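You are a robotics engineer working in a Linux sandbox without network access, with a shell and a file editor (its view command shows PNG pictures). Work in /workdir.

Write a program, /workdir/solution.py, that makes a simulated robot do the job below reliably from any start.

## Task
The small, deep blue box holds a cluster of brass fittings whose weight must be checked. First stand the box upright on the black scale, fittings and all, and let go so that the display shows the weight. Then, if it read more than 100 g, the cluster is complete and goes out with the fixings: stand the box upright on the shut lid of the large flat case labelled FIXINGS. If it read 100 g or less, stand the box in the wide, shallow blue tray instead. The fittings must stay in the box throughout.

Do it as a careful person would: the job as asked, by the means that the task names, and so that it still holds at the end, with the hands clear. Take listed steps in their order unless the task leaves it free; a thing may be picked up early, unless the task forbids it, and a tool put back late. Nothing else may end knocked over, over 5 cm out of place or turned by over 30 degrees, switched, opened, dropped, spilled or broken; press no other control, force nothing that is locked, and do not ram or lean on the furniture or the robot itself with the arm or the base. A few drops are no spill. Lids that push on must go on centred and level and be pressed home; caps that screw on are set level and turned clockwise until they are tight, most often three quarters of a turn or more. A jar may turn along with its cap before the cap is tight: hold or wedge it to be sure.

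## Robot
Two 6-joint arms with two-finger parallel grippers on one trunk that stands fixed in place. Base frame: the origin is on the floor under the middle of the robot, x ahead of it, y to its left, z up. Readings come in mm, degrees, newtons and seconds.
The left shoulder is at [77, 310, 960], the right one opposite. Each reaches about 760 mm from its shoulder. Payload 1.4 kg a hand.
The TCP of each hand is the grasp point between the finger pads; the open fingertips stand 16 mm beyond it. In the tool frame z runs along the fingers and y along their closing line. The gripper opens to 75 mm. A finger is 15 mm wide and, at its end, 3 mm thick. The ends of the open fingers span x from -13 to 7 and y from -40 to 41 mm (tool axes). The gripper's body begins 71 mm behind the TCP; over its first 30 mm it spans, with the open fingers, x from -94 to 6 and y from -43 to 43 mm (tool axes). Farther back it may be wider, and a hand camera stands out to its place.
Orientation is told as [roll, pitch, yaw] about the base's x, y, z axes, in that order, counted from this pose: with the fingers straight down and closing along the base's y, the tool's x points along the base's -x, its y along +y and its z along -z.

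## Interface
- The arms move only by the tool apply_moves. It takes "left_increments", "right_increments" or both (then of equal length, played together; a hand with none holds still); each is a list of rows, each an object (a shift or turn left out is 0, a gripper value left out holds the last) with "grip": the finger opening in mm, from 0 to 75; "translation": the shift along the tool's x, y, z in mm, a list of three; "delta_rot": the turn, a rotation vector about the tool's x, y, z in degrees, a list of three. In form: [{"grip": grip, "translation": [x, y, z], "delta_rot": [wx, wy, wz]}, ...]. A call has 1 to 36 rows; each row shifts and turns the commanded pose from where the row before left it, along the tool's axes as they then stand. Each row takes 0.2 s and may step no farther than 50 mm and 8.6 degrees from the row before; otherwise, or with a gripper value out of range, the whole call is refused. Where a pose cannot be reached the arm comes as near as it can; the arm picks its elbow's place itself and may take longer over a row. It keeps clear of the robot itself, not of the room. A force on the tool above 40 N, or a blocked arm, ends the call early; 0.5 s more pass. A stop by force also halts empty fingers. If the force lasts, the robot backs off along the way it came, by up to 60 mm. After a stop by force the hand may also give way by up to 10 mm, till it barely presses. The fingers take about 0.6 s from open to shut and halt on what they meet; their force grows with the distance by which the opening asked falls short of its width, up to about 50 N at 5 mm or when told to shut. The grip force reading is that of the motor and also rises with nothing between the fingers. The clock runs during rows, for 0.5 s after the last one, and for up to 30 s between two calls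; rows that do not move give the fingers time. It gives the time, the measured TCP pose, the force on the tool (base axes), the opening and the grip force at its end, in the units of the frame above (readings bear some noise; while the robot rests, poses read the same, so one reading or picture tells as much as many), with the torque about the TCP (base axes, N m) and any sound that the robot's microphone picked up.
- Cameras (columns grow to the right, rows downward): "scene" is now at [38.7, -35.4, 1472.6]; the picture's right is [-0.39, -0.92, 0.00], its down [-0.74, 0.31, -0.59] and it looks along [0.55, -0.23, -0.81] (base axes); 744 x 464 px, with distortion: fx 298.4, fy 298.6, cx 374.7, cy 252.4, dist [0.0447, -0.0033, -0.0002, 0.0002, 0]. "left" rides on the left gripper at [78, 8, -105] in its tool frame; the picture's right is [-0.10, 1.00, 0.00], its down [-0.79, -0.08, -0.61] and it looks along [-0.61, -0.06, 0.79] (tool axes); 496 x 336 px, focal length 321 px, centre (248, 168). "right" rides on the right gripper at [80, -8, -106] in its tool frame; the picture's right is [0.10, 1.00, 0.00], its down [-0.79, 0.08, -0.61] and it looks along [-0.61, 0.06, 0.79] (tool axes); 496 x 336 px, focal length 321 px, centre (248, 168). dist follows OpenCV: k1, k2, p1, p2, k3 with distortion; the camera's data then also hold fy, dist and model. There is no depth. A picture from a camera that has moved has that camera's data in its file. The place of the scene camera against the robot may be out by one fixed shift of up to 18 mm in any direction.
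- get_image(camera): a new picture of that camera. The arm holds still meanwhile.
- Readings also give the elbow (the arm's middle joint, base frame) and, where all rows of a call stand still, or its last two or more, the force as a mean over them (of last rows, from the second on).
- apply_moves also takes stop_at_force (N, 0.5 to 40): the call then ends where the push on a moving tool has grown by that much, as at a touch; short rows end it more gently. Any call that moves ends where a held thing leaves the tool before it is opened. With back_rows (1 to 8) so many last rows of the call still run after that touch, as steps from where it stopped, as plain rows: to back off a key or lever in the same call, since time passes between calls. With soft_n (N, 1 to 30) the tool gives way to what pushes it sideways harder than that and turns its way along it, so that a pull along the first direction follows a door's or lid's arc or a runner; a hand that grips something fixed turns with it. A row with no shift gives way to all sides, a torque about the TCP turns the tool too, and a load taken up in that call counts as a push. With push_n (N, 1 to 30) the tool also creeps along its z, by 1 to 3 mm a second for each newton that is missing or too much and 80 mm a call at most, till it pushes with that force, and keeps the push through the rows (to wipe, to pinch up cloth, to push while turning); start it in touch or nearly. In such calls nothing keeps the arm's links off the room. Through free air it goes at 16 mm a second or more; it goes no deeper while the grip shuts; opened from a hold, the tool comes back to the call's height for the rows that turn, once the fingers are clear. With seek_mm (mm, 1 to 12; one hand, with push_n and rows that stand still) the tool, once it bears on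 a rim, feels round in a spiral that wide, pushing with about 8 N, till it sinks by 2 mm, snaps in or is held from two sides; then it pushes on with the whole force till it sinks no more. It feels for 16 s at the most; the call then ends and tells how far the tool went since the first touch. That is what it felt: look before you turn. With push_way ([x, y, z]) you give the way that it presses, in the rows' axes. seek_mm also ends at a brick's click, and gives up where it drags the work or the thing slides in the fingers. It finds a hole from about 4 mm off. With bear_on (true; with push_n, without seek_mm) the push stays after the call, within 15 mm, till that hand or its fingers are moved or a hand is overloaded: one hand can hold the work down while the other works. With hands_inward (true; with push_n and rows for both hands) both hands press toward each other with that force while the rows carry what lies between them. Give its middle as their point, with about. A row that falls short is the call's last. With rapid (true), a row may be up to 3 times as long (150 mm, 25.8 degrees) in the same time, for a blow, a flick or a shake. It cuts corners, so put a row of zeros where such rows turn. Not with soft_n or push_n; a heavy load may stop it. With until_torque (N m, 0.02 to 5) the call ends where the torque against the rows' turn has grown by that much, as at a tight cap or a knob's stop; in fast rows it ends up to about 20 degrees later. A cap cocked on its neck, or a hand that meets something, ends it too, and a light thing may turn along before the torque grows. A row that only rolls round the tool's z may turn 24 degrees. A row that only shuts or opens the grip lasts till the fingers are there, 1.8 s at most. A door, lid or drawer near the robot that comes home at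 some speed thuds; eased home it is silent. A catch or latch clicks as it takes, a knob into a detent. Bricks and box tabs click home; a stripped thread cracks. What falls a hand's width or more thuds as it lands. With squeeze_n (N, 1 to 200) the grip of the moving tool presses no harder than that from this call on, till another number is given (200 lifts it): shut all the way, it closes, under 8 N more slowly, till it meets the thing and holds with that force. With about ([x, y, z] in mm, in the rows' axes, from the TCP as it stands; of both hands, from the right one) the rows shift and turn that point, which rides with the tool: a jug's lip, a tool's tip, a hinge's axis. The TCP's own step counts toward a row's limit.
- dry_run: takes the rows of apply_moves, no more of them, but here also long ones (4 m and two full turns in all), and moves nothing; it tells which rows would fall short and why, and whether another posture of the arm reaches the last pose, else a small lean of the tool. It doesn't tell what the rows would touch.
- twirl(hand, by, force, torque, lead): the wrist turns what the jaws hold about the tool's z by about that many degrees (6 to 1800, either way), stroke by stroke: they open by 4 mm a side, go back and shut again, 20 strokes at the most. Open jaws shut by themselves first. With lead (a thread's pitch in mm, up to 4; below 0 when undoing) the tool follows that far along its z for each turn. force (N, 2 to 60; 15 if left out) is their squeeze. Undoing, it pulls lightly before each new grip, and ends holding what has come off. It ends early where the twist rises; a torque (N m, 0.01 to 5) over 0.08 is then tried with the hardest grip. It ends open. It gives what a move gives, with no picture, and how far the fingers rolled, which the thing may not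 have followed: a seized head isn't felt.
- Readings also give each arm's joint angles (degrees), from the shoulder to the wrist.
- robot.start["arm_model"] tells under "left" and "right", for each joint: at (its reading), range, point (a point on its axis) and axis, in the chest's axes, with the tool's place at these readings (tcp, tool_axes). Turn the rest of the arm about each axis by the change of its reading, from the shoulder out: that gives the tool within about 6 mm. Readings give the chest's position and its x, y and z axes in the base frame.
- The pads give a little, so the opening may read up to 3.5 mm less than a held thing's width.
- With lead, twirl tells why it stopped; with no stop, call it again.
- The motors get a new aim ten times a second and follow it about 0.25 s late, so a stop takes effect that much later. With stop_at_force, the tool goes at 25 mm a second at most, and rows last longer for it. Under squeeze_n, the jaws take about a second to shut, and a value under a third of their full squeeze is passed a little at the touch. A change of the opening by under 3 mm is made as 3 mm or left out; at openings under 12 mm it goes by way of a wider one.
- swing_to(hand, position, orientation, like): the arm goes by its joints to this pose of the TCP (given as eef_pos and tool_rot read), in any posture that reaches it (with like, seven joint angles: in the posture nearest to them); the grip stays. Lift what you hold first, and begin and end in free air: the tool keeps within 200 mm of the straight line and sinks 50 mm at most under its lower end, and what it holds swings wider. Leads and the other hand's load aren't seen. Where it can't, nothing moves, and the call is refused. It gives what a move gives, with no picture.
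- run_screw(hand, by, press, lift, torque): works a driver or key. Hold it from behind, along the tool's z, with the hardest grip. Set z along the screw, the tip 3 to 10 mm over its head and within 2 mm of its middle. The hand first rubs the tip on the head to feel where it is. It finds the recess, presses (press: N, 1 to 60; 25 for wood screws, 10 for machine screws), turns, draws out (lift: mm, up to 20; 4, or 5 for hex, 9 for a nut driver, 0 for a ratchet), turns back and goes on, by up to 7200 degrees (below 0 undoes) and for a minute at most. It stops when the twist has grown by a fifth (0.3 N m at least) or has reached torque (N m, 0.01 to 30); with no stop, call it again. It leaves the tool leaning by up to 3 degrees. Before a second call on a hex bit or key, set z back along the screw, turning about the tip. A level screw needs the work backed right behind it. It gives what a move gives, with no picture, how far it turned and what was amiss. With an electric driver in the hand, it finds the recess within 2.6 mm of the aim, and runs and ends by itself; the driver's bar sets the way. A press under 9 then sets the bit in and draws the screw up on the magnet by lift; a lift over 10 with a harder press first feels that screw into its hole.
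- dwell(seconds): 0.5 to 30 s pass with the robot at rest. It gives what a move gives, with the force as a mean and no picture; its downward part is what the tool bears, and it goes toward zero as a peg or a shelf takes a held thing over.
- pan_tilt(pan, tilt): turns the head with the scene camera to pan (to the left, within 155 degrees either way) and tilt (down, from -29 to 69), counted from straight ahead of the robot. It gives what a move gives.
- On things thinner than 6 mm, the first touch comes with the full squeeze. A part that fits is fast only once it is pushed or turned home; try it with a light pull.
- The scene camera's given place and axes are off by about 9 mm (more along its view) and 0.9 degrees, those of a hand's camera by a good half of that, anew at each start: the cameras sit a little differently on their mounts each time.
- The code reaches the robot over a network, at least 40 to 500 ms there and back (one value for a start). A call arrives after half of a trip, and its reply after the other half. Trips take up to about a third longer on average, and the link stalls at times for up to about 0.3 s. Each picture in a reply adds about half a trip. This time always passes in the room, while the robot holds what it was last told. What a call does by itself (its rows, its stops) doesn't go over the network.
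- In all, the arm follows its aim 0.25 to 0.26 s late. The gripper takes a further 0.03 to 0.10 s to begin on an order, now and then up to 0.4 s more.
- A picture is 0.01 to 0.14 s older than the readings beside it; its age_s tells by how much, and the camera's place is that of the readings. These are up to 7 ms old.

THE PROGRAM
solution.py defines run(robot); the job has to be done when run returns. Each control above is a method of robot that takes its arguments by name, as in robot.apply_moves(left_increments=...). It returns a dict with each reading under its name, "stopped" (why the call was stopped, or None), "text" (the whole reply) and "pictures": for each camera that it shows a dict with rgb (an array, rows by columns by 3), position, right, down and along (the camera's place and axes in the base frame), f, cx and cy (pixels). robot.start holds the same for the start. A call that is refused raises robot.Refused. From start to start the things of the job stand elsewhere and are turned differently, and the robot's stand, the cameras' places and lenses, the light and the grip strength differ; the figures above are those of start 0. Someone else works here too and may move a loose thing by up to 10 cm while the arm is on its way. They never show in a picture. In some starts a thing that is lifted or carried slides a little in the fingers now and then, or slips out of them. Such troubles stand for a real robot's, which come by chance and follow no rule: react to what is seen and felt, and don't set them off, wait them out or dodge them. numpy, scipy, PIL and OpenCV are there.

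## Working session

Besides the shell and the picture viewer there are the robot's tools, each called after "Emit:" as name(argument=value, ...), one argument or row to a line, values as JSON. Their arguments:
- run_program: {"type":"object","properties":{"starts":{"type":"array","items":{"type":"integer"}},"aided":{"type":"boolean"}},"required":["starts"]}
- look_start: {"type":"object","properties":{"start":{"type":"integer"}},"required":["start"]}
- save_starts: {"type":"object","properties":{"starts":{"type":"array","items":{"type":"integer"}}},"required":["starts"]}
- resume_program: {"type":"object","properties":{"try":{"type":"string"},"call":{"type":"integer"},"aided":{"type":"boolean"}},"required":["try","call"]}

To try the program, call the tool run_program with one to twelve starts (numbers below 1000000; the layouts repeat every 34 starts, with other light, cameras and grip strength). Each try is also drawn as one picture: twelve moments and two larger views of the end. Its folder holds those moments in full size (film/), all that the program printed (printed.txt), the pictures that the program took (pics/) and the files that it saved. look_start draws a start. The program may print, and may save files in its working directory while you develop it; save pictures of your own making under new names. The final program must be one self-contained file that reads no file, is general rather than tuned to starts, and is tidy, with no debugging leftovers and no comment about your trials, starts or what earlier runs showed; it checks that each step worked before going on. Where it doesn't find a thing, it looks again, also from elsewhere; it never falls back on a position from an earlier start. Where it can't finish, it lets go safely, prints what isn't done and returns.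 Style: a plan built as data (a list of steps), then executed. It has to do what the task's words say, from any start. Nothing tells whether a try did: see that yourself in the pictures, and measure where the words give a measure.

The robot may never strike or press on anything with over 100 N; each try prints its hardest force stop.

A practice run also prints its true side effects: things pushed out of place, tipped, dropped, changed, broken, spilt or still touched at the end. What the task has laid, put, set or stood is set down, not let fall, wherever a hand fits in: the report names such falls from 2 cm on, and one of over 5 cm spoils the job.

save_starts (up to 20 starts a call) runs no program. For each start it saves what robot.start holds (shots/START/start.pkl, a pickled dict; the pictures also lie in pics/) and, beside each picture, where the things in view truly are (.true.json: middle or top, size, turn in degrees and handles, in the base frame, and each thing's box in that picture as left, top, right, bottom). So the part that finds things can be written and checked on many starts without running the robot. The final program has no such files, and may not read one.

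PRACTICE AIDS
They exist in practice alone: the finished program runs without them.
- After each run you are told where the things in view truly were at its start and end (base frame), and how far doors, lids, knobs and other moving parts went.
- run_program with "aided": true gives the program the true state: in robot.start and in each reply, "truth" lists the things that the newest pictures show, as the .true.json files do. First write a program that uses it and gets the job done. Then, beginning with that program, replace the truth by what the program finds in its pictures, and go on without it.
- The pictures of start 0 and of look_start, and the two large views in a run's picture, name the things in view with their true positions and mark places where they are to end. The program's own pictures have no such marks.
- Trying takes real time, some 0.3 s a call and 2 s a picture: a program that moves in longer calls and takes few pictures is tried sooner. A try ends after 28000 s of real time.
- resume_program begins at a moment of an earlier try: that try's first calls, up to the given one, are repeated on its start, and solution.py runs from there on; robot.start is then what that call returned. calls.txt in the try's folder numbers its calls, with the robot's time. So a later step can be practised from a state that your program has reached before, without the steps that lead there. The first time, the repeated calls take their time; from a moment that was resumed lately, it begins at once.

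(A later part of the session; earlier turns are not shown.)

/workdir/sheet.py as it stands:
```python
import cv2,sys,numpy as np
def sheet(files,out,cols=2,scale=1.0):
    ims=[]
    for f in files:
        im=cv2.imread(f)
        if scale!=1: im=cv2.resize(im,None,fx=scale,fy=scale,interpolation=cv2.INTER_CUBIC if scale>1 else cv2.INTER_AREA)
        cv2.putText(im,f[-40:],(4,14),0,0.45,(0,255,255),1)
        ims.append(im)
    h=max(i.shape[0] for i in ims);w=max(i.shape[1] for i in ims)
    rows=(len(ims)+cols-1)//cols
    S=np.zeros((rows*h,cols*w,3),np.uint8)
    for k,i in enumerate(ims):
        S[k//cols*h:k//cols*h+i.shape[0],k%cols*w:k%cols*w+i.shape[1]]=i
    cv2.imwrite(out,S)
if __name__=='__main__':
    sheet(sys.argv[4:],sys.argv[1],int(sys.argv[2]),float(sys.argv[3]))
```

View /workdir/v/a.png

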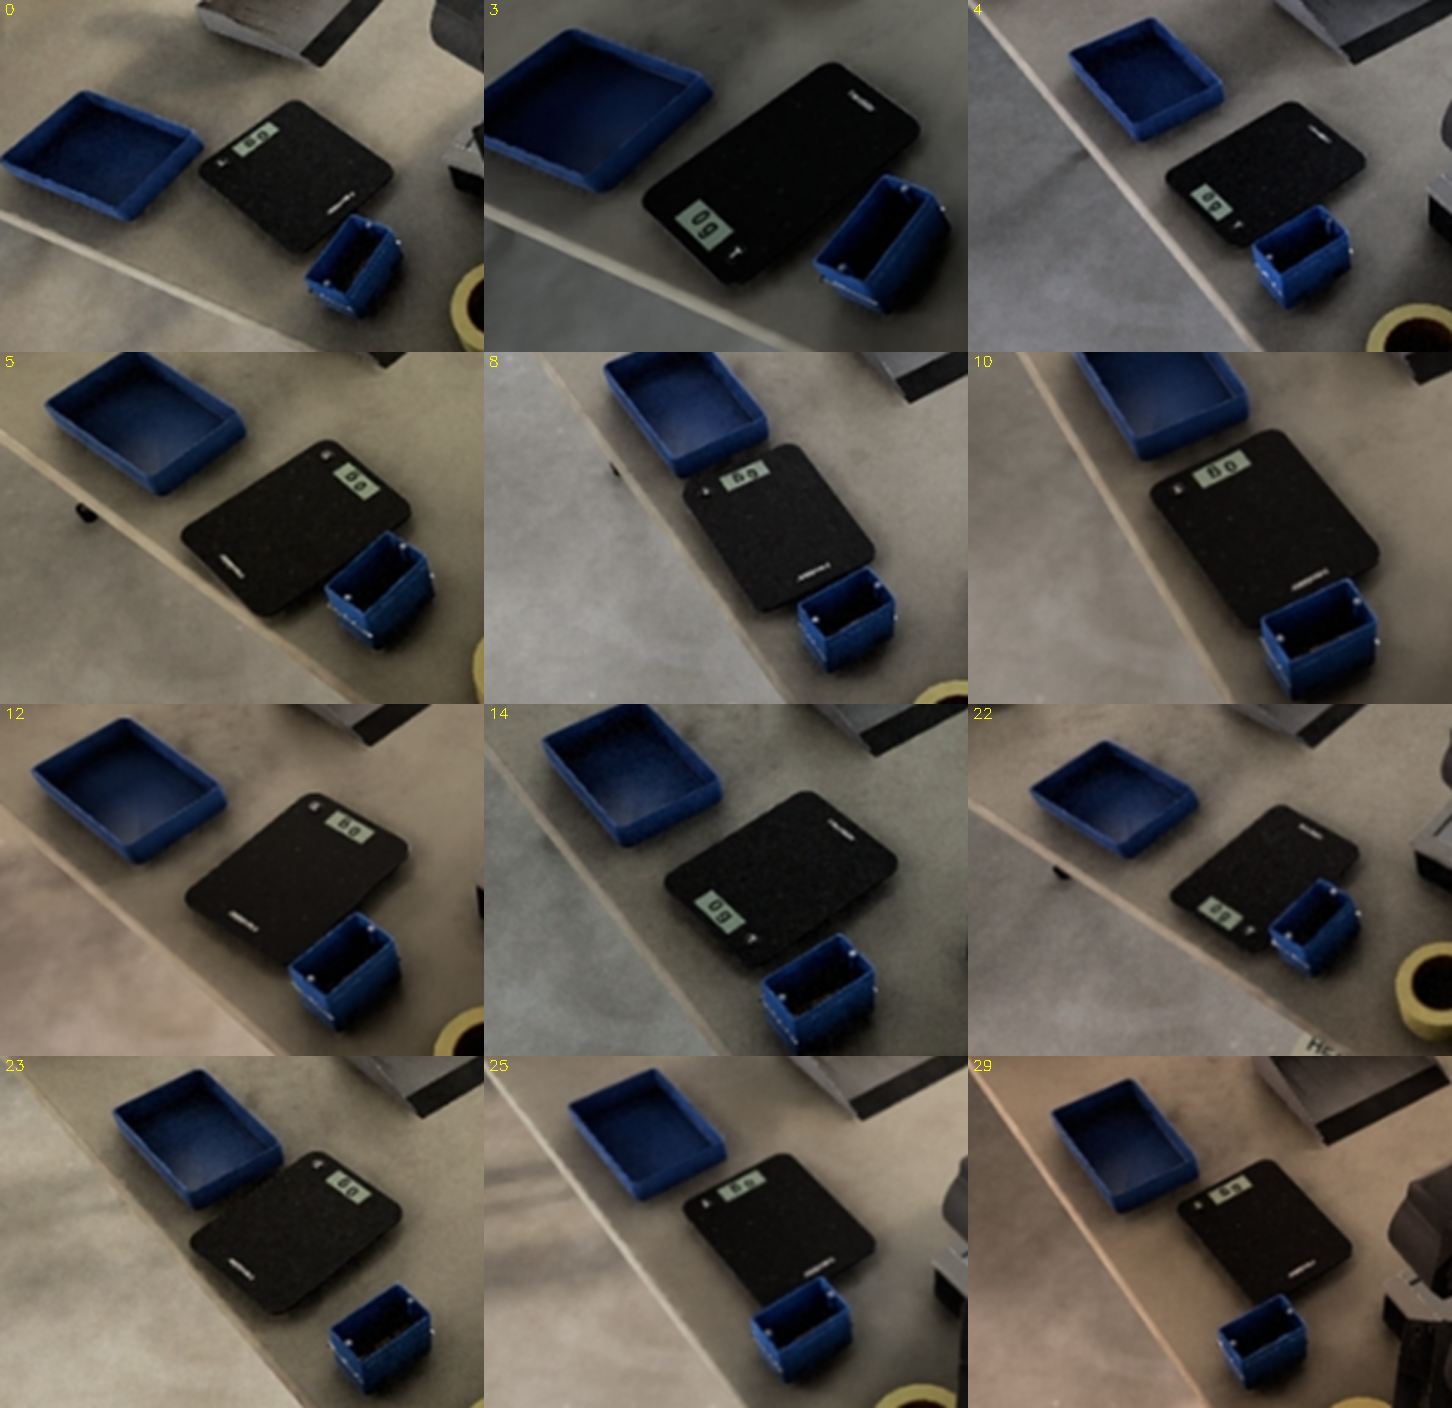

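```bash
cd /workdir; cat > kin.py <<'E'
import numpy as np, pickle
from scipy.spatial.transform import Rotation as Rot
from scipy.optimize import least_squares
DOWN=np.diag([-1.,1,-1])
def rpy_to_R(r): return Rot.from_euler('xyz',r,degrees=True).as_matrix()@DOWN
def R_to_rpy(R): return Rot.from_matrix(R@DOWN.T).as_euler('xyz',degrees=True)
def tool(az,tilt,roll=0):
    return Rot.from_euler('z',az,degrees=True).as_matrix()@Rot.from_euler('y',-tilt,degrees=True).as_matrix()@DOWN@Rot.from_euler('z',roll,degrees=True).as_matrix()
class Arm:
    def __init__(s,start,hand):
        m=start['arm_model'][hand]
        s.idx=[i for i,r in enumerate(m['range']) if r[1]>r[0]]
        s.at=np.array(m['at'])[s.idx]; s.rng=np.array(m['range'])[s.idx]
        s.pt=np.array(m['point'])[s.idx]+start['chest position']; s.ax=np.array(m['axis'])[s.idx]
        s.ax/=np.linalg.norm(s.ax,axis=1)[:,None]
        s.tcp=np.array(m['tcp'])+start['chest position']; s.R=Rot.from_matrix(np.array(m['tool_axes']).T).as_matrix()
    def fk(s,q,full=False):
        R=np.eye(3);t=np.zeros(3);P=[];A=[]
        Rs=Rot.from_rotvec(s.ax*np.radians(q-s.at)[:,None]).as_matrix()
        for Ri,p,a in zip(Rs,s.pt,s.ax):
            P.append(R@p+t);A.append(R@a)
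            t=t+R@(p-Ri@p);R=R@Ri
        if full: return R@s.tcp+t,R@s.R,np.array(P),np.array(A)
        return R@s.tcp+t,R@s.R
    def ik(s,p,R,q0=None,margin=0):
        q=np.array(s.at if q0 is None else q0,float)
        for _ in range(60):
            pp,RR,P,A=s.fk(q,True)
            e=np.r_[p-pp,200*Rot.from_matrix(R@RR.T).as_rotvec()]
            if np.abs(e).max()<0.05: break
            J=np.vstack([np.cross(A,pp-P).T,200*A.T])
            dq=np.linalg.solve(J.T@J+100*np.eye(6),J.T@e)
            dq*=min(1,0.4/np.abs(dq).max())
            q=np.clip(q+np.degrees(dq),s.rng[:,0]+margin,s.rng[:,1]-margin)
        return q,np.linalg.norm(e)
E
python3 - <<'E'
from kin import *
np.set_printoptions(precision=1,suppress=True,linewidth=150)
d=pickle.load(open('shots/0/start.pkl','rb'))
L=Arm(d,'left')
print(L.fk(L.at), rpy_to_R(d['left_tool_rot']))
d1=pickle.load(open('shots/1/start.pkl','rb'))
p,R=L.fk(np.array(d1['left_joint angles'])[L.idx]);print(p,R_to_rpy(R),d1['left_eef_pos'],d1['left_tool_rot'])
for z in (790,810,860,900):
  for tilt in (0,20,30,40,45,50,55,60,70):
    ok=[]
    for r in range(250,800,5):
        q,e=L.ik(np.array([60+r,300,z]),tool(0,tilt),[0,50,70,20,90,0])
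        if e<1: ok.append((r,q))
    print(z,tilt,ok[0][0],ok[-1][0],ok[-1][1],ok[-5][1], 'cam dz',(tool(0,tilt)@[78,8,-105]))
E
```

```text
(array([ 266. ,  456.1, 1018.6]), array([[-1., -0., -0.],
       [-0.,  1.,  0.],
       [ 0.,  0., -1.]])) [[-1. -0. -0.]
 [-0.  1.  0.]
 [ 0.  0. -1.]]
[321.5 230.  963.3] [ 0.3 -0.2 -0.1] [321.3, 230.2, 963.5] [0.3, -0.1, -0.1]
790 0 250 485 [ 0.  76.6 25.  78.4 90.   0. ] [ 0.  65.3 47.6 67.1 90.   0. ] cam dz [-78.   8. 105.]
790 20 250 570 [ 0.  76.8 24.5 58.7 90.   0. ] [ 0.  65.4 47.3 47.3 90.   0. ] cam dz [-109.2    8.    72. ]
790 30 250 615 [ 0.  83.3 13.8 52.9 90.   0. ] [ 0.  67.5 45.6 36.9 90.   0. ] cam dz [-120.     8.    51.9]
790 40 250 655 [ 0.  83.2 17.9 38.8 90.   0. ] [ 0.  69.3 46.  24.6 90.   0. ] cam dz [-127.2    8.    30.3]
790 45 250 675 [ 0.  86.6 13.8 34.5 90.   0. ] [ 0.  71.1 45.  18.8 90.   0. ] cam dz [-129.4    8.    19.1]
790 50 260 690 [ 0.  83.3 23.3 23.4 90.   0. ] [ 0.  71.6 47.1 11.3 90.   0. ] cam dz [-130.6    8.     7.7]
790 55 280 705 [ 0.  83.7 25.8 15.5 90.   0. ] [ 0.  72.8 48.   4.2 90.   0. ] cam dz [-130.7    8.    -3.7]
790 60 290 720 [ 0.  86.  24.5  9.4 90.   0. ] [ 0.  74.9 47.5 -2.4 90.   0. ] cam dz [-129.9    8.   -15. ]
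790 70 380 745 [ 0.  95.1 13.9  1.  90.   0. ] [  0.   79.8  45.6 -15.4  90.    0. ] cam dz [-125.3    8.   -37.4]
810 0 250 485 [ 0.  79.9 13.8 86.2 90.   0. ] [ 0.  64.3 45.  70.7 90.   0. ] cam dz [-78.   8. 105.]
810 20 250 570 [ 0.  79.9 13.8 66.2 90.   0. ] [ 0.  64.3 44.7 50.9 90.   0. ] cam dz [-109.2    8.    72. ]
810 30 250 610 [ 0.  76.  24.1 49.9 90.   0. ] [ 0.  64.3 47.2 38.4 90.   0. ] cam dz [-120.     8.    51.9]
810 40 250 650 [ 0.  76.7 26.7 36.6 90.   0. ] [ 0.  65.9 48.2 25.9 90.   0. ] cam dz [-127.2    8.    30.3]
810 45 250 670 [ 0.  78.7 25.2 31.1 90.   0. ] [ 0.  67.5 47.7 19.8 90.   0. ] cam dz [-129.4    8.    19.1]
810 50 255 690 [ 0.  82.8 19.8 27.4 90.   0. ] [ 0.  69.7 46.2 14.1 90.   0. ] cam dz [-130.6    8.     7.7]
810 55 275 705 [ 0.  82.  24.7 18.3 90.   0. ] [ 0.  70.7 47.6  6.7 90.   0. ] cam dz [-130.7    8.    -3.7]
810 60 295 720 [ 0.  83.8 24.6 11.6 90.   0. ] [ 0.  72.5 47.6 -0.1 90.   0. ] cam dz [-129.9    8.   -15. ]
810 70 350 745 [ 0.  88.8 22.1 -1.  90.   0. ] [  0.   76.9  46.8 -13.7  90.    0. ] cam dz [-125.3    8.   -37.4]
860 0 250 470 [ 0.  68.4 25.6 86.1 90.   0. ] [ 0.  57.1 47.3 75.6 90.   0. ] cam dz [-78.   8. 105.]
860 20 250 555 [ 0.  68.6 25.  66.4 90.   0. ] [ 0.  57.2 47.  55.8 90.   0. ] cam dz [-109.2    8.    72. ]
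860 30 250 600 [ 0.  70.9 22.8 56.2 90.   0. ] [ 0.  58.8 46.5 44.7 90.   0. ] cam dz [-120.     8.    51.9]
860 40 250 645 [ 0.  77.4 13.8 48.7 90.   0. ] [ 0.  61.6 45.1 33.3 90.   0. ] cam dz [-127.2    8.    30.3]
860 45 250 665 [ 0.  77.4 16.5 41.1 90.   0. ] [ 0.  62.7 45.5 26.7 90.   0. ] cam dz [-129.4    8.    19.1]
860 50 250 685 [ 0.  80.2 13.8 36.  90.   0. ] [ 0.  64.4 45.1 20.4 90.   0. ] cam dz [-130.6    8.     7.7]
860 55 250 700 [ 0.  76.2 25.1 23.7 90.   0. ] [ 0.  64.9 47.6 12.5 90.   0. ] cam dz [-130.7    8.    -3.7]
860 60 270 720 [ 0.  83.6 13.8 22.5 90.   0. ] [ 0.  68.1 44.9  7.  90.   0. ] cam dz [-129.9    8.   -15. ]
860 70 315 745 [ 0.  83.1 22.5  4.4 90.   0. ] [ 0.  71.1 46.9 -8.  90.   0. ] cam dz [-125.3    8.   -37.4]
900 0 250 450 [ 0.  58.6 35.4 86.  90.   0. ] [ 0.  49.9 51.5 78.6 90.   0. ] cam dz [-78.   8. 105.]
900 20 250 545 [ 0.  69.5 13.8 76.7 90.   0. ] [ 0.  53.8 44.2 61.9 90.   0. ] cam dz [-109.2    8.    72. ]
900 30 250 590 [ 0.  70.8 13.8 65.4 90.   0. ] [ 0.  55.1 44.4 50.5 90.   0. ] cam dz [-120.     8.    51.9]
900 40 250 635 [ 0.  72.9 13.8 53.2 90.   0. ] [ 0.  57.3 44.3 38.4 90.   0. ] cam dz [-127.2    8.    30.3]
900 45 250 655 [ 0.  71.8 18.6 44.6 90.   0. ] [ 0.  58.  45.5 31.5 90.   0. ] cam dz [-129.4    8.    19.1]
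900 50 250 675 [ 0.  72.3 20.5 37.2 90.   0. ] [ 0.  59.3 46.  24.7 90.   0. ] cam dz [-130.6    8.     7.7]
900 55 250 695 [ 0.  75.6 17.1 32.3 90.   0. ] [ 0.  61.2 45.5 18.2 90.   0. ] cam dz [-130.7    8.    -3.7]
900 60 250 710 [ 0. 73. 26. 21. 90.  0.] [ 0.  61.9 47.8 10.3 90.   0. ] cam dz [-129.9    8.   -15. ]
900 70 290 740 [ 0.  76.7 26.4  6.9 90.   0. ] [ 0.  65.9 48.  -3.9 90.   0. ] cam dz [-125.3    8.   -37.4]
```

```bash
cd /workdir; cat > mk.sh <<'E'
#!/bin/bash
# usage: mk.sh exp.py  -> solution.py = kin.py + exp.py
cat kin.py "$@" > solution.py
E
chmod +x mk.sh; cat > e1.py <<'E'
np.set_printoptions(precision=1,suppress=True,linewidth=150)
def run(robot):
    S=robot.start
    T={t['name']:t for t in S['truth']} if isinstance(S['truth'],list) else S['truth']
    print(type(S['truth']), str(S['truth'])[:300])
    def show(tag,r,h='left'):
        print(tag,r['time_s'],r['stopped'],r[h+'_eef_pos'],r[h+'_tool_rot'],r[h+'_contact_force'],r[h+'_joint angles'],list(r['pictures']))
    def swing(h,p,R):
        r=robot.swing_to(hand=h,position=list(map(float,p)),orientation=list(map(float,R_to_rpy(R))))
        print('cmd',np.array(p),R_to_rpy(R)); show('swing',r,h); return r
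    r=swing('left',[200,560,1000],tool(60,0)); print(r['text'])
    swing('right',[200,-560,1000],tool(-60,0))
    r=robot.pan_tilt(pan=5,tilt=52); print(r['text'],list(r['pictures']))
    r=robot.get_image(camera='scene'); print(r['text'],list(r.keys()))
    swing('left',[400,180,950],tool(-45,0))
    robot.get_image(camera='left')
    for k in range(3):
        r=robot.apply_moves(left_increments=[{'translation':[0,0,0]}]); show('zero',r)
    print(r['text'])
    for k in range(4):
        r=robot.apply_moves(left_increments=[{'translation':[0,0,-2]}]); show('up2',r)
    for k in range(4):
        r=robot.apply_moves(left_increments=[{'translation':[0,0,2]}]); show('dn2',r)
    swing('left',[430,150,870],tool(-45,-10))
    robot.get_image(camera='left')
    swing('left',[420,160,880],tool(-45,45))
    robot.get_image(camera='left');robot.get_image(camera='scene')
    swing('left',[500,190,920],tool(-15,0))
    robot.get_image(camera='left')
    swing('left',[520,330,920],tool(5,0))
    robot.get_image(camera='left')
    swing('left',[200,560,1000],tool(60,0))
    swing('right',[400,-300,1000],tool(0,-10))
    robot.get_image(camera='right')
    swing('right',[400,-120,950],tool(0,0))
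    robot.get_image(camera='right')
    print(robot.dry_run(left_increments=[{'translation':[-600,0,0]}])['text'])
E
./mk.sh e1.py
```

```text
(no output)
```

Emit:
run_program(
  starts=[0],
  aided=true,
)

```text
start 0: the program crashed; ended at 24 s after 23 calls; force stops 0; side effects: none; picture: runs/004_start0/film.png
truly, at the start (base frame, mm): junction box middle [480.0, 99.0, 770.0], turned 135.0 degrees; mixing scale middle [669.0, 151.0, 744.0], turned 120.0 degrees; organizer lid middle [539.0, -297.0, 799.0], turned to -0.0 degrees (shut 0.0, open 110.0); abrasive disc middle [272.0, -138.0, 766.0], turned 135.0 degrees; organizer latch middle [368.0, -227.0, 794.0], turned to -0.0 degrees (shut 0.0, open 70.0); abrasive disc carton middle [255.0, -163.0, 750.0], turned -135.0 degrees; masking tape roll middle [364.0, -46.0, 759.0], turned 135.0 degrees; corner bracket middle [463.0, -265.0, 759.0], turned 149.0 degrees; wire nut middle [407.0, -322.0, 751.0], turned -177.0 degrees; corner bracket middle [506.0, -223.0, 759.0], turned 164.0 degrees; driver bit middle [562.0, -166.0, 742.0], turned 135.0 degrees; brass tee middle [492.0, 86.0, 746.0], turned 135.0 degrees; screw organizer middle [539.0, -298.0, 766.0], turned -135.0 degrees; brass elbow middle [460.0, 117.0, 746.0], turned 135.0 degrees; driver bit middle [604.0, -123.0, 742.0], turned 135.0 degrees; wire nut middle [520.0, -435.0, 751.0], turned 140.0 degrees
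truly, at the end (base frame, mm): junction box middle [480.0, 99.0, 770.0], turned 135.0 degrees; mixing scale middle [669.0, 151.0, 744.0], turned 120.0 degrees; organizer lid middle [539.0, -297.0, 799.0], turned to -0.0 degrees (shut 0.0, open 110.0); brass elbow middle [460.0, 117.0, 746.0], turned 135.0 degrees; brass tee middle [492.0, 86.0, 746.0], turned 135.0 degrees; masking tape roll middle [364.0, -46.0, 759.0], turned 135.0 degrees; abrasive disc middle [272.0, -138.0, 766.0], turned 135.0 degrees; abrasive disc carton middle [255.0, -163.0, 750.0], turned -135.0 degrees; organizer latch middle [368.0, -227.0, 794.0], turned to -0.0 degrees (shut 0.0, open 70.0); wire nut middle [407.0, -322.0, 751.0], turned -177.0 degrees; corner bracket middle [506.0, -223.0, 759.0], turned 164.0 degrees; wire nut middle [520.0, -435.0, 751.0], turned 140.0 degrees
truly, parts that move: organizer lid turns from 0 (shut) to 110 (open) degrees: -0 at the start, -0 to -0 on the way, -0 at the end; organizer latch turns from 0 (shut) to 70 (open) degrees: -0 at the start, -0 to -0 on the way, -0 at the end; mixing scale tare button slides from 0 (shut) to 2 (open) mm: -0 at the start, -0 to -0 on the way, -0 at the end
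l_rot: [-0.4, -0.4, -60.0]
right_contact_force: [-1.1, 1.9, -1.5]
right_mean force: [-0.56, 2.06, -1.5]
right_ft_torque: [-0.06, 0.02, 0.0]
right_grip_width: 74.9
right_grasp_force: 0.1
right_joint angles: [-61.4, 14.6, 0.0, 83.4, 81.6, 90.4, -1.4]
right_elbow: [101.1, -375.9, 1215.0]
left joints allow a turn about the tool's z of: [90.0, -150.0]
chest position: [-0.0, 0.1, 959.9]
chest axes: [[1.0, 0.0, 0.0], [0.0, 1.0, 0.0], [0.0, 0.0, 1.0]]
head pan, tilt: [5.0, 52.1]
up2 11.9 None [398.7, 178.3, 953.7] [-0.1, -0.4, -45.0] [-4.9, 2.1, -2.2] [22.3, 28.6, 0.0, 74.6, 76.5, 89.7, -22.7] []
up2 12.8 None [398.5, 178.6, 955.0] [-0.2, -0.3, -45.0] [-4.1, 2.3, -0.9] [22.3, 28.6, 0.0, 74.3, 76.8, 89.7, -22.7] []
up2 13.8 None [399.0, 178.3, 956.6] [-0.2, -0.3, -45.0] [-5.1, 2.7, -1.9] [22.3, 28.8, 0.0, 73.6, 77.4, 89.7, -22.7] []
up2 14.9 None [399.1, 178.1, 957.7] [-0.2, -0.3, -45.0] [-4.3, 2.3, -0.9] [22.3, 28.8, 0.0, 73.3, 77.6, 89.7, -22.7] []
dn2 15.8 None [399.3, 178.3, 957.6] [-0.1, -0.4, -45.0] [-2.6, 0.9, -0.9] [22.3, 28.8, 0.0, 73.3, 77.5, 89.7, -22.7] []
dn2 16.8 None [399.9, 178.2, 957.4] [-0.1, -0.5, -45.0] [-0.8, 0.2, 1.2] [22.3, 28.8, 0.0, 73.4, 77.3, 89.7, -22.7] []
dn2 17.8 None [399.6, 178.4, 955.1] [-0.1, -0.4, -45.0] [-3.3, 0.8, 0.4] [22.3, 28.8, 0.0, 73.9, 76.9, 89.7, -22.7] []
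dn2 18.8 None [400.5, 178.1, 953.8] [0.0, -0.6, -45.0] [0.8, -0.2, 1.2] [22.3, 28.8, 0.0, 74.1, 76.5, 89.7, -22.7] []
cmd [430 150 870] [  0.  10. -45.]
swing 20.0 None [428.5, 151.1, 869.3] [-0.4, 9.7, -45.0] [-4.7, 3.5, -1.4] [25.3, 51.2, 0.0, 58.7, 79.5, 92.9, -19.4] []
cmd [420 160 880] [ -0. -45. -45.]
swing 22.2 None [421.3, 159.8, 877.7] [-0.5, -44.4, -44.3] [5.9, -1.5, -0.9] [14.8, 7.2, 0.0, 129.7, 2.8, 69.4, -22.0] []
Traceback (most recent call last):
  File "solution.py", line 63, in run
    swing('left',[500,190,920],tool(-15,0))
    ~~~~~^^^^^^^^^^^^^^^^^^^^^^^^^^^^^^^^^^
  File "solution.py", line 44, in swing
    r=robot.swing_to(hand=h,position=list(map(float,p)),orientation=list(map(float,R_to_rpy(R))))
Refused: it found no way there; nothing moved
```

```bash
cd /workdir; ls runs/004_start0 runs/004_start0/*/; cat runs/004_start0/calls.txt | cut -c1-200; head -c 5000 runs/004_start0/printed.txt
```

```text
runs/004_start0:
calls.txt
film
film.png
pics
printed.txt
solution.py

runs/004_start0/film/:
00_0s.png
01_5s.png
02_5s.png
03_11s.png
04_11s.png
05_16s.png
06_16s.png
07_22s.png
08_22s.png
09_23s.png
10_23s.png
11_24s.png

runs/004_start0/pics/:
000_left.json
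000_left.png
000_right.json
000_right.png
000_scene.json
000_scene.png
004_scene.json
004_scene.png
006_left.json
006_left.png
021_left.json
021_left.png
024_left.json
024_left.png
025_scene.json
025_scene.png
1 1.2 s swing_to
2 3.2 s swing_to
3 5.0 s pan_tilt
4 5.3 s get_image
5 7.4 s swing_to
6 7.6 s get_image
7 8.8 s apply_moves
8 9.8 s apply_moves
9 10.8 s apply_moves
10 11.9 s apply_moves
11 12.8 s apply_moves
12 13.8 s apply_moves
13 14.9 s apply_moves
14 15.8 s apply_moves
15 16.8 s apply_moves
16 17.8 s apply_moves
17 18.8 s apply_moves
18 20.0 s swing_to
19 20.3 s get_image
20 22.2 s swing_to
21 22.6 s get_image
22 23.0 s get_image
<class 'list'> [{'name': 'junction box', 'centre': [480.0, 99.0, 770.0], 'size': [95.0, 58.0, 70.0], 'yaw': 135.0, 'tilt': 0, 'foot_top_z': [735.0, 805.0]}, {'name': 'mixing scale', 'centre': [669.0, 151.0, 744.0], 'size': [170.0, 220.0, 18.0], 'yaw': 120.0, 'tilt': 0, 'foot_top_z': [735.0, 753.0]}, {'name': 'orga
cmd [ 200  560 1000] [ 0.  0. 60.]
swing 1.2 None [199.0, 559.0, 1001.0] [0.1, -0.2, 59.4] [-2.2, -6.0, -3.1] [-61.4, 14.5, 0.0, 83.4, 81.9, 90.1, -2.0] []
time_s: 1.2
left_eef_pos: [199.0, 559.0, 1001.0]
left_tool_rot: [0.1, -0.2, 59.4]
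left_contact_force: [-2.2, -6.0, -3.1]
left_ft_torque: [0.11, 0.04, -0.04]
left_grip_width: 74.9
left_grasp_force: 0.0
left_joint angles: [-61.4, 14.5, 0.0, 83.4, 81.9, 90.1, -2.0]
left_elbow: [100.9, 375.9, 1216.0]
right_eef_pos: [306.4, -129.2, 987.9]
right_tool_rot: [0.3, 0.2, 0.2]
right_contact_force: [-1.1, -1.2, 0.1]
right_ft_torque: [0.02, -0.04, 0.01]
right_grip_width: 74.9
right_grasp_force: 0.1
right_joint angles: [30.3, 14.3, 0.0, 86.7, 79.1, 89.7, 30.2]
right_elbow: [132.9, -257.0, 1216.0]
chest position: [-0.0, 0.1, 959.9]
chest axes: [[1.0, 0.0001, 0.0], [-0.0001, 1.0, 0.0], [0.0, 0.0, 1.0]]
head pan, tilt: [-22.7, 53.6]
cmd [ 200 -560 1000] [  0.   0. -60.]
swing 3.2 None [199.6, -559.9, 1000.2] [-0.4, -0.4, -59.9] [-1.3, 3.9, -1.9] [-61.3, 14.6, 0.0, 83.4, 81.6, 90.4, -1.4] []
time_s: 5.0
left_eef_pos: [198.7, 559.5, 1000.8]
left_tool_rot: [0.1, -0.2, 59.4]
left_contact_force: [-1.9, -3.8, -1.8]
left_ft_torque: [0.07, 0.02, -0.03]
left_grip_width: 74.9
left_grasp_force: 0.1
left_joint angles: [-61.5, 14.5, 0.0, 83.4, 81.9, 90.1, -2.1]
left_elbow: [100.9, 375.9, 1216.0]
right_eef_pos: [199.4, -559.9, 1000.3]
right_tool_rot: [-0.4, -0.4, -60.0]
right_contact_force: [-0.6, 3.0, -1.2]
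right_ft_torque: [-0.07, 0.02, -0.04]
right_grip_width: 74.9
right_grasp_force: 0.1
right_joint angles: [-61.3, 14.6, 0.0, 83.4, 81.6, 90.4, -1.4]
right_elbow: [101.1, -375.9, 1215.9]
chest position: [-0.0, 0.1, 959.9]
chest axes: [[1.0, 0.0, 0.0], [0.0, 1.0, 0.0], [0.0, 0.0, 1.0]]
head pan, tilt: [5.0, 52.1] []
taken ['stopped', 'text', 'taken', 'truth', 'pictures']
cmd [400 180 950] [  0.   0. -45.]
swing 7.4 None [398.7, 179.7, 952.2] [-0.1, -0.4, -44.8] [-8.7, 4.2, -2.1] [22.1, 28.5, 0.0, 75.1, 76.1, 89.8, -22.7] []
zero 8.8 None [398.5, 179.1, 951.8] [-0.1, -0.4, -44.9] [-5.2, 2.0, -1.7] [22.2, 28.6, 0.0, 75.0, 76.1, 89.7, -22.7] []
zero 9.8 None [398.6, 179.1, 951.9] [-0.1, -0.4, -44.9] [-4.7, 1.6, -1.4] [22.2, 28.6, 0.0, 75.0, 76.1, 89.7, -22.7] []
zero 10.8 None [398.6, 179.0, 951.9] [-0.1, -0.4, -44.9] [-5.2, 1.6, -1.0] [22.2, 28.6, 0.0, 75.0, 76.1, 89.7, -22.7] []
time_s: 10.8
left_eef_pos: [398.6, 179.0, 951.9]
left_tool_rot: [-0.1, -0.4, -44.9]
left_contact_force: [-5.2, 1.6, -1.0]
left_mean force: [-4.4, 2.11, -1.43]
left_ft_torque: [-0.09, -0.03, 0.01]
left_grip_width: 74.9
left_grasp_force: 0.1
left_joint angles: [22.2, 28.6, 0.0, 75.0, 76.1, 89.7, -22.7]
left_elbow: [194.9, 245.0, 1191.9]
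right_eef_pos: [199.4, -560.1, 1000.4]
right_tool_rot: [-0.4, -0.4, -60.0]
right_contact_force: [-1.1, 1.9, -1.5]
right_mean force: [-0.56, 2.06, -1.5]
right_ft_torque: [-0.06, 0.02, 0.0]
right_grip_width: 74.9
right_grasp_force: 0.1
right_joint angles: [-61.4, 14.6, 0.0, 83.4, 81.6, 90.4, -1.4]
right_elbow: [101.1, -375.9, 1215.0]
left joints allow a turn about the tool's z of: [90.0, -150.0]
chest position: [-0.0, 0.1, 959.9]
chest axes: [[1.0, 0.0, 0.0], [0.0, 1.0, 0.0], [0.0, 0.0, 1.0]]
head pan, tilt: [5.0, 52.1]
up2 11.9 None [398.7, 178.3, 953.7] [-0.1, -0.4, -45.0] [-4.9, 2.1, -2.2] [22.3, 28.6, 0.0, 74.6, 76.5, 89.7, -22.7] []
up2 12.8 None [398.5, 178.6, 955.0] [-0.2, -0.3, -45.0] [-4.1, 2.3, -0.9] [22.3, 28.6, 0.0, 74.3, 76.8, 89.7, -22.7] []
up2 13.8 None [399.0, 178.3, 956.6] [-0.2, -0.3, -45.0] [-5.1, 2.7, -1.9] [22.3, 28.8, 0.0, 73.6, 77.4, 89.7, -22.7] []
up2 14.9 None [399.1, 178.1, 957.7] [-0.2, -0.3, -45.0] [-4.3, 2.3, -0.9] [22.3, 28.8, 0.0, 73.3, 77.6, 89.7, -22.7] []
dn2 15.8 None [399.3, 178.3, 957.6] [-0.1, -0.4, -45.0] [-2.6, 0.9, -0.9] [22.3, 28.8, 0.0, 73.3, 77.5, 89.7, -22.7] []
dn2 16.8 None [399.9, 178.2, 957.4] [-0.1, -0.5, -45.0] [-0.8, 0.2, 1.2] [22.3, 28.8, 0.0, 73.4, 77.3, 89.7, -22.7] []
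dn2 17.8 None [399.6, 178.4, 955.1] [-0.1, -0.4, -45.0] [-3.3, 0.8, 0.4] [22.3, 28.8, 0.0, 73.9, 76.9, 89.7, -22.7] []
dn2 18.8 None [400.5, 178.1, 953.8] [0.0, -0.6, -45.0] [0.8, -0.2, 1.2] [22.3, 28.8, 0.0, 74.1, 76.5, 89.7, -22.7] []
cmd [430 150 870] [  0.  10. -45.]
swing 20.0 None [428.5, 151.1, 869.3] [-0.4, 9.7, -45.0] [-4.7, 3.5, -1.4] [25.3, 51.2, 0.0, 58.7, 79.5, 92.9, -19.4] []
cmd [420 160 880] [ -0. -45. -45.]
swing 22.2 None [421.3, 159.8, 877.7] [-0.5, -44.4, -44.3] [5.9, -1.5, -0.9] [14.8, 7.2, 0.0, 129.7, 2.8, 69.4, -22.0] []
Traceback (most recent call last):
```

View /workdir/runs/004_start0/film.png

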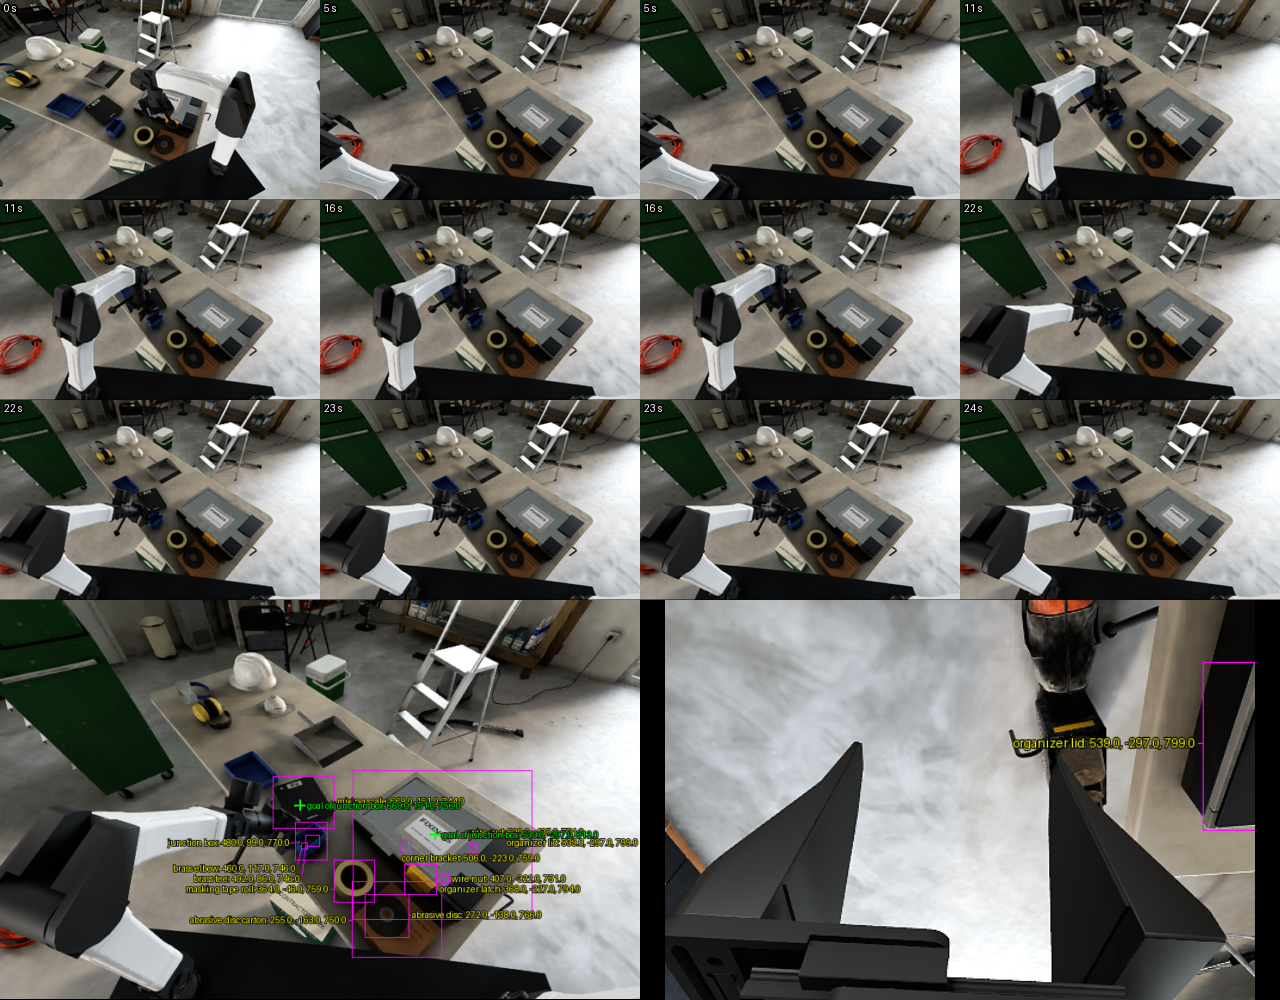

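```bash
cd /workdir; python3 sheet.py v/a.png 1 2 runs/004_start0/pics/004_scene.png; python3 sheet.py v/b.png 2 1.5 runs/004_start0/pics/0{06,21,24}_left.png runs/004_start0/pics/000_left.png
```

```text
(no output)
```

View /workdir/v/a.png

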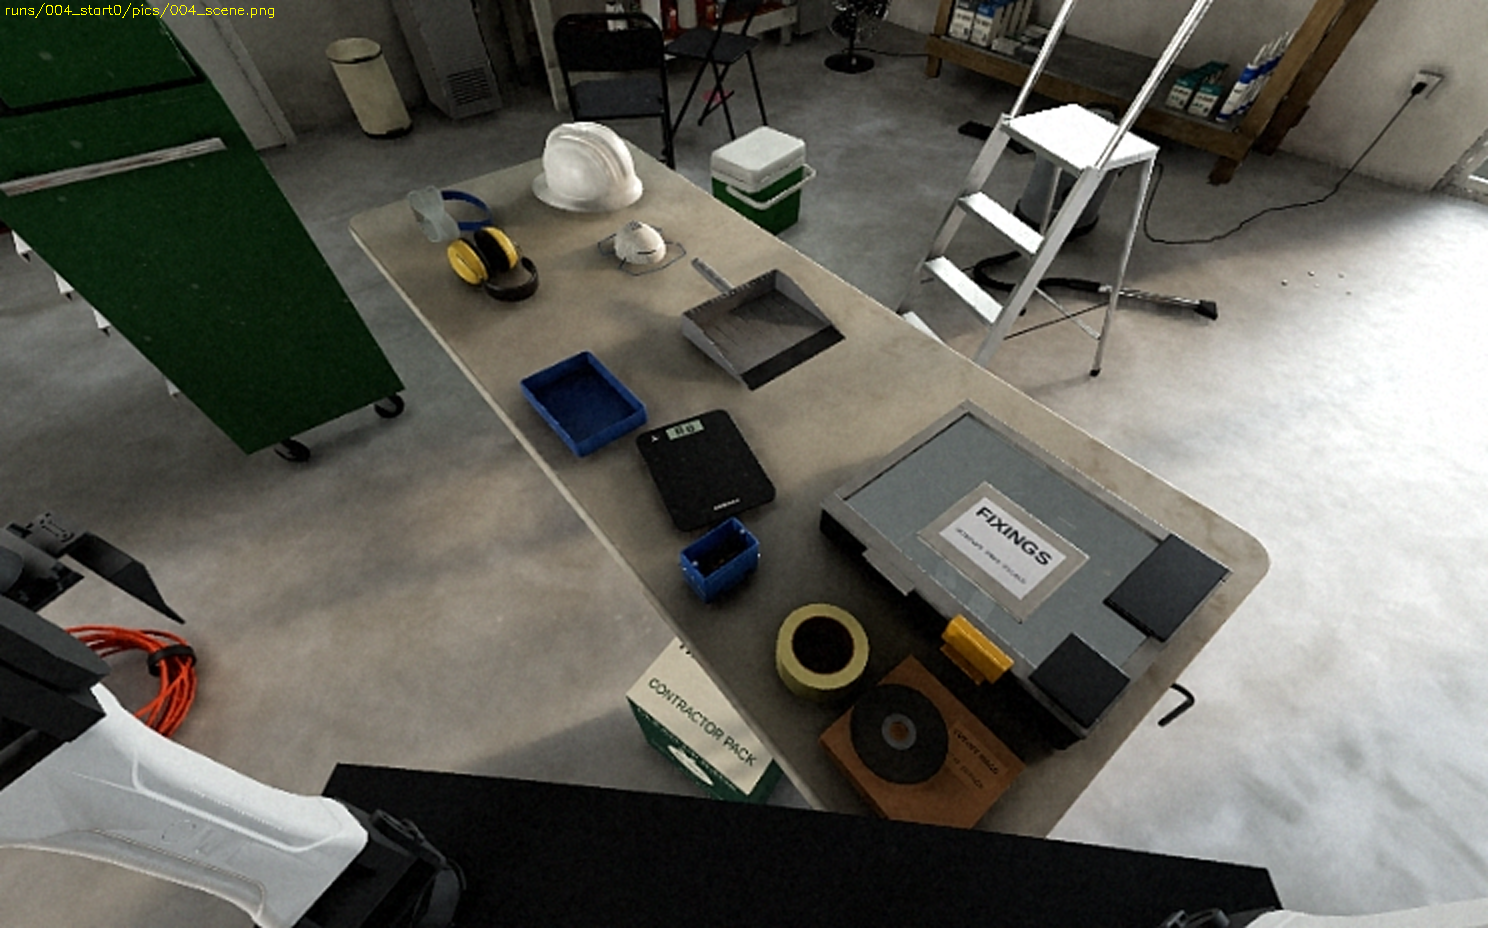

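View /workdir/v/b.png

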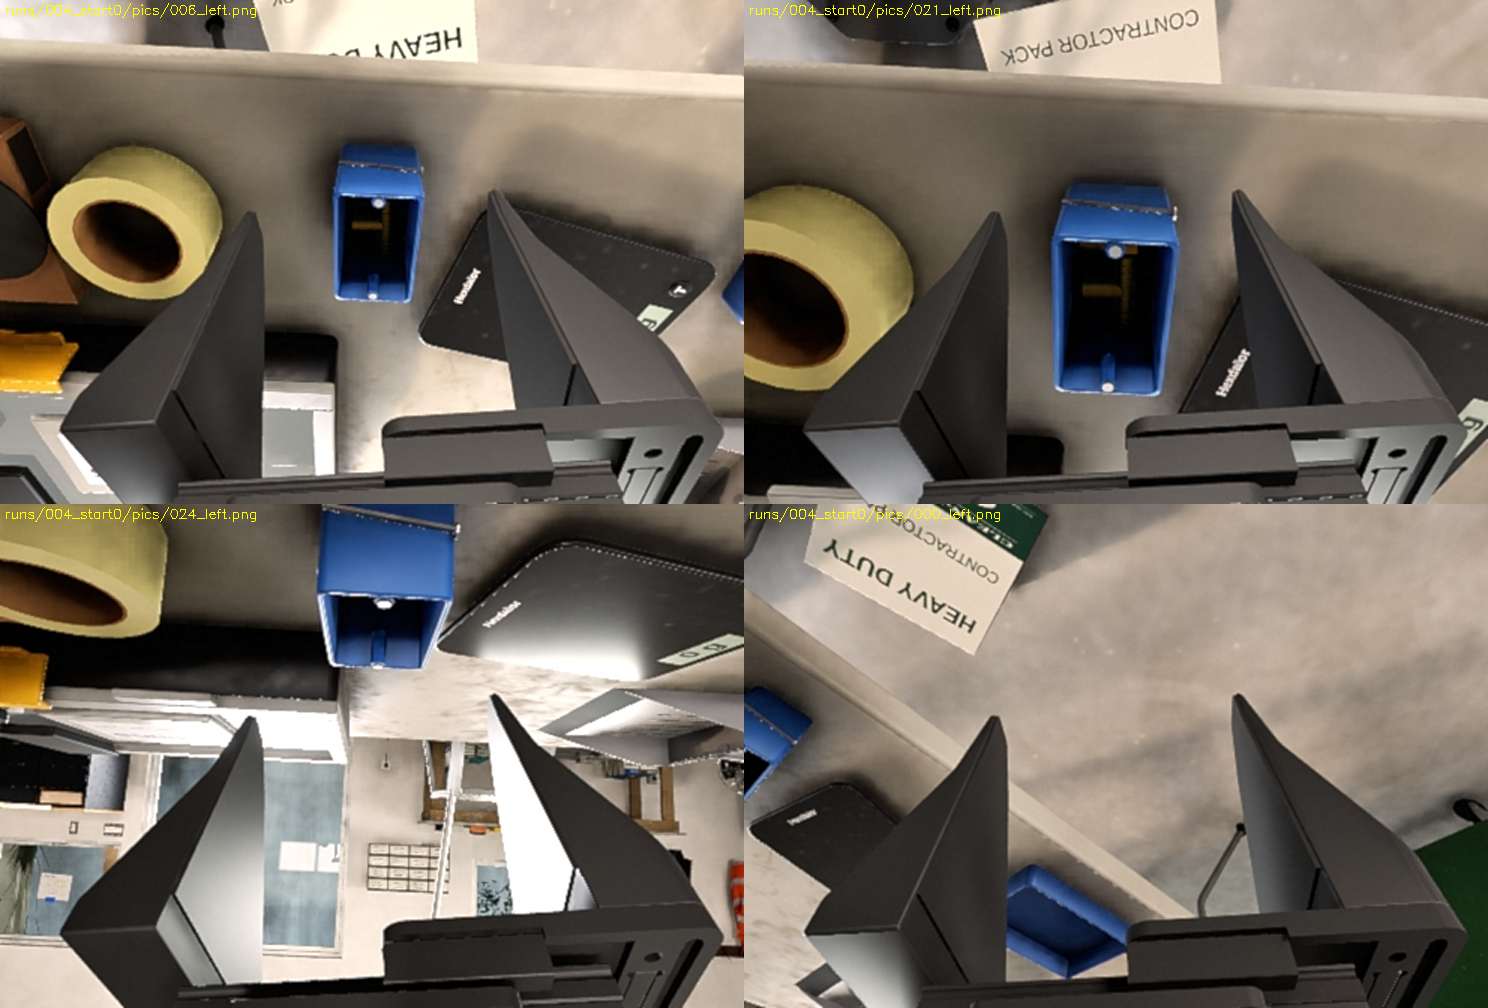

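```bash
cd /workdir; ls; cat > e2.py <<'E'
import json
np.set_printoptions(precision=1,suppress=True,linewidth=150)
def run(robot):
    S=robot.start
    T={t['name']:t for t in S['truth']}
    arms={h:Arm(S,h) for h in ('left','right')}
    log=[]
    def swing(h,p,az,tilt,roll=0):
        R=tool(az,tilt,roll)
        try: r=robot.swing_to(hand=h,position=list(map(float,p)),orientation=list(map(float,R_to_rpy(R))))
        except robot.Refused as e: print('refused',h,p,az,tilt); return None
        print(np.array(p),R_to_rpy(R),'->',r[h+'_eef_pos'],r[h+'_tool_rot'],r[h+'_contact_force'],r[h+'_joint angles']); return r
    def shot(h,p,az,tilt,roll=0):
        r=swing(h,p,az,tilt,roll)
        if r:
            g=robot.get_image(camera=h)
            log.append(dict(h=h,pos=r[h+'_eef_pos'],rot=r[h+'_tool_rot'],q=r[h+'_joint angles'],pic=g['pictures'][h],truth=g['truth']))
    swing('left',[200,560,1000],60,0)
    swing('right',[200,-560,1000],-60,0)
    robot.pan_tilt(pan=5,tilt=54)
    g=robot.get_image(camera='scene'); log.append(dict(h='scene',pic=g['pictures']['scene'],truth=g['truth']))
    T.update({t['name']:t for t in g['truth']})
    b=np.array(T['junction box']['centre']); s=np.array(T['mixing scale']['centre']); l=np.array(T['organizer lid']['centre'])
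    d=np.array([.707,-.707,0]); up=np.array([0,0,1.])
    shot('left',b-90*d+170*up,-45,5)
    shot('left',b-40*d+110*up,-45,10)
    shot('left',b-50*d+90*up,-45,30)
    shot('left',b-50*d+70*up,-45,45)
    shot('left',b-15*d+65*up,-45,45)
    shot('left',b-50*d+120*up,-45,45)
    shot('left',b+[-30,0,110],10,20)
    e=s-[60,300,0]; e[2]=0; az=np.degrees(np.arctan2(e[1],e[0])); e/=np.linalg.norm(e)
    shot('left',np.array([60,300,900])+450*e,az,5)
    shot('left',np.array([60,300,890])+540*e,az,22)
    shot('left',np.array([60+540,300+60,890]),6,22)
    swing('left',[200,560,1000],60,0)
    shot('right',[400,-300,1000],0,0)
    shot('right',l+[-60,0,110],0,20)
    shot('right',l+[-60,100,80],10,45)
    shot('right',b+[-90,-80,130],40,20)
    pickle.dump(log,open('log.pkl','wb'))
E
./mk.sh e2.py
```

```text
e1.py
kin.py
mk.sh
pics
runs
sheet.py
shots
solution.py
start0
tab.py
v
```

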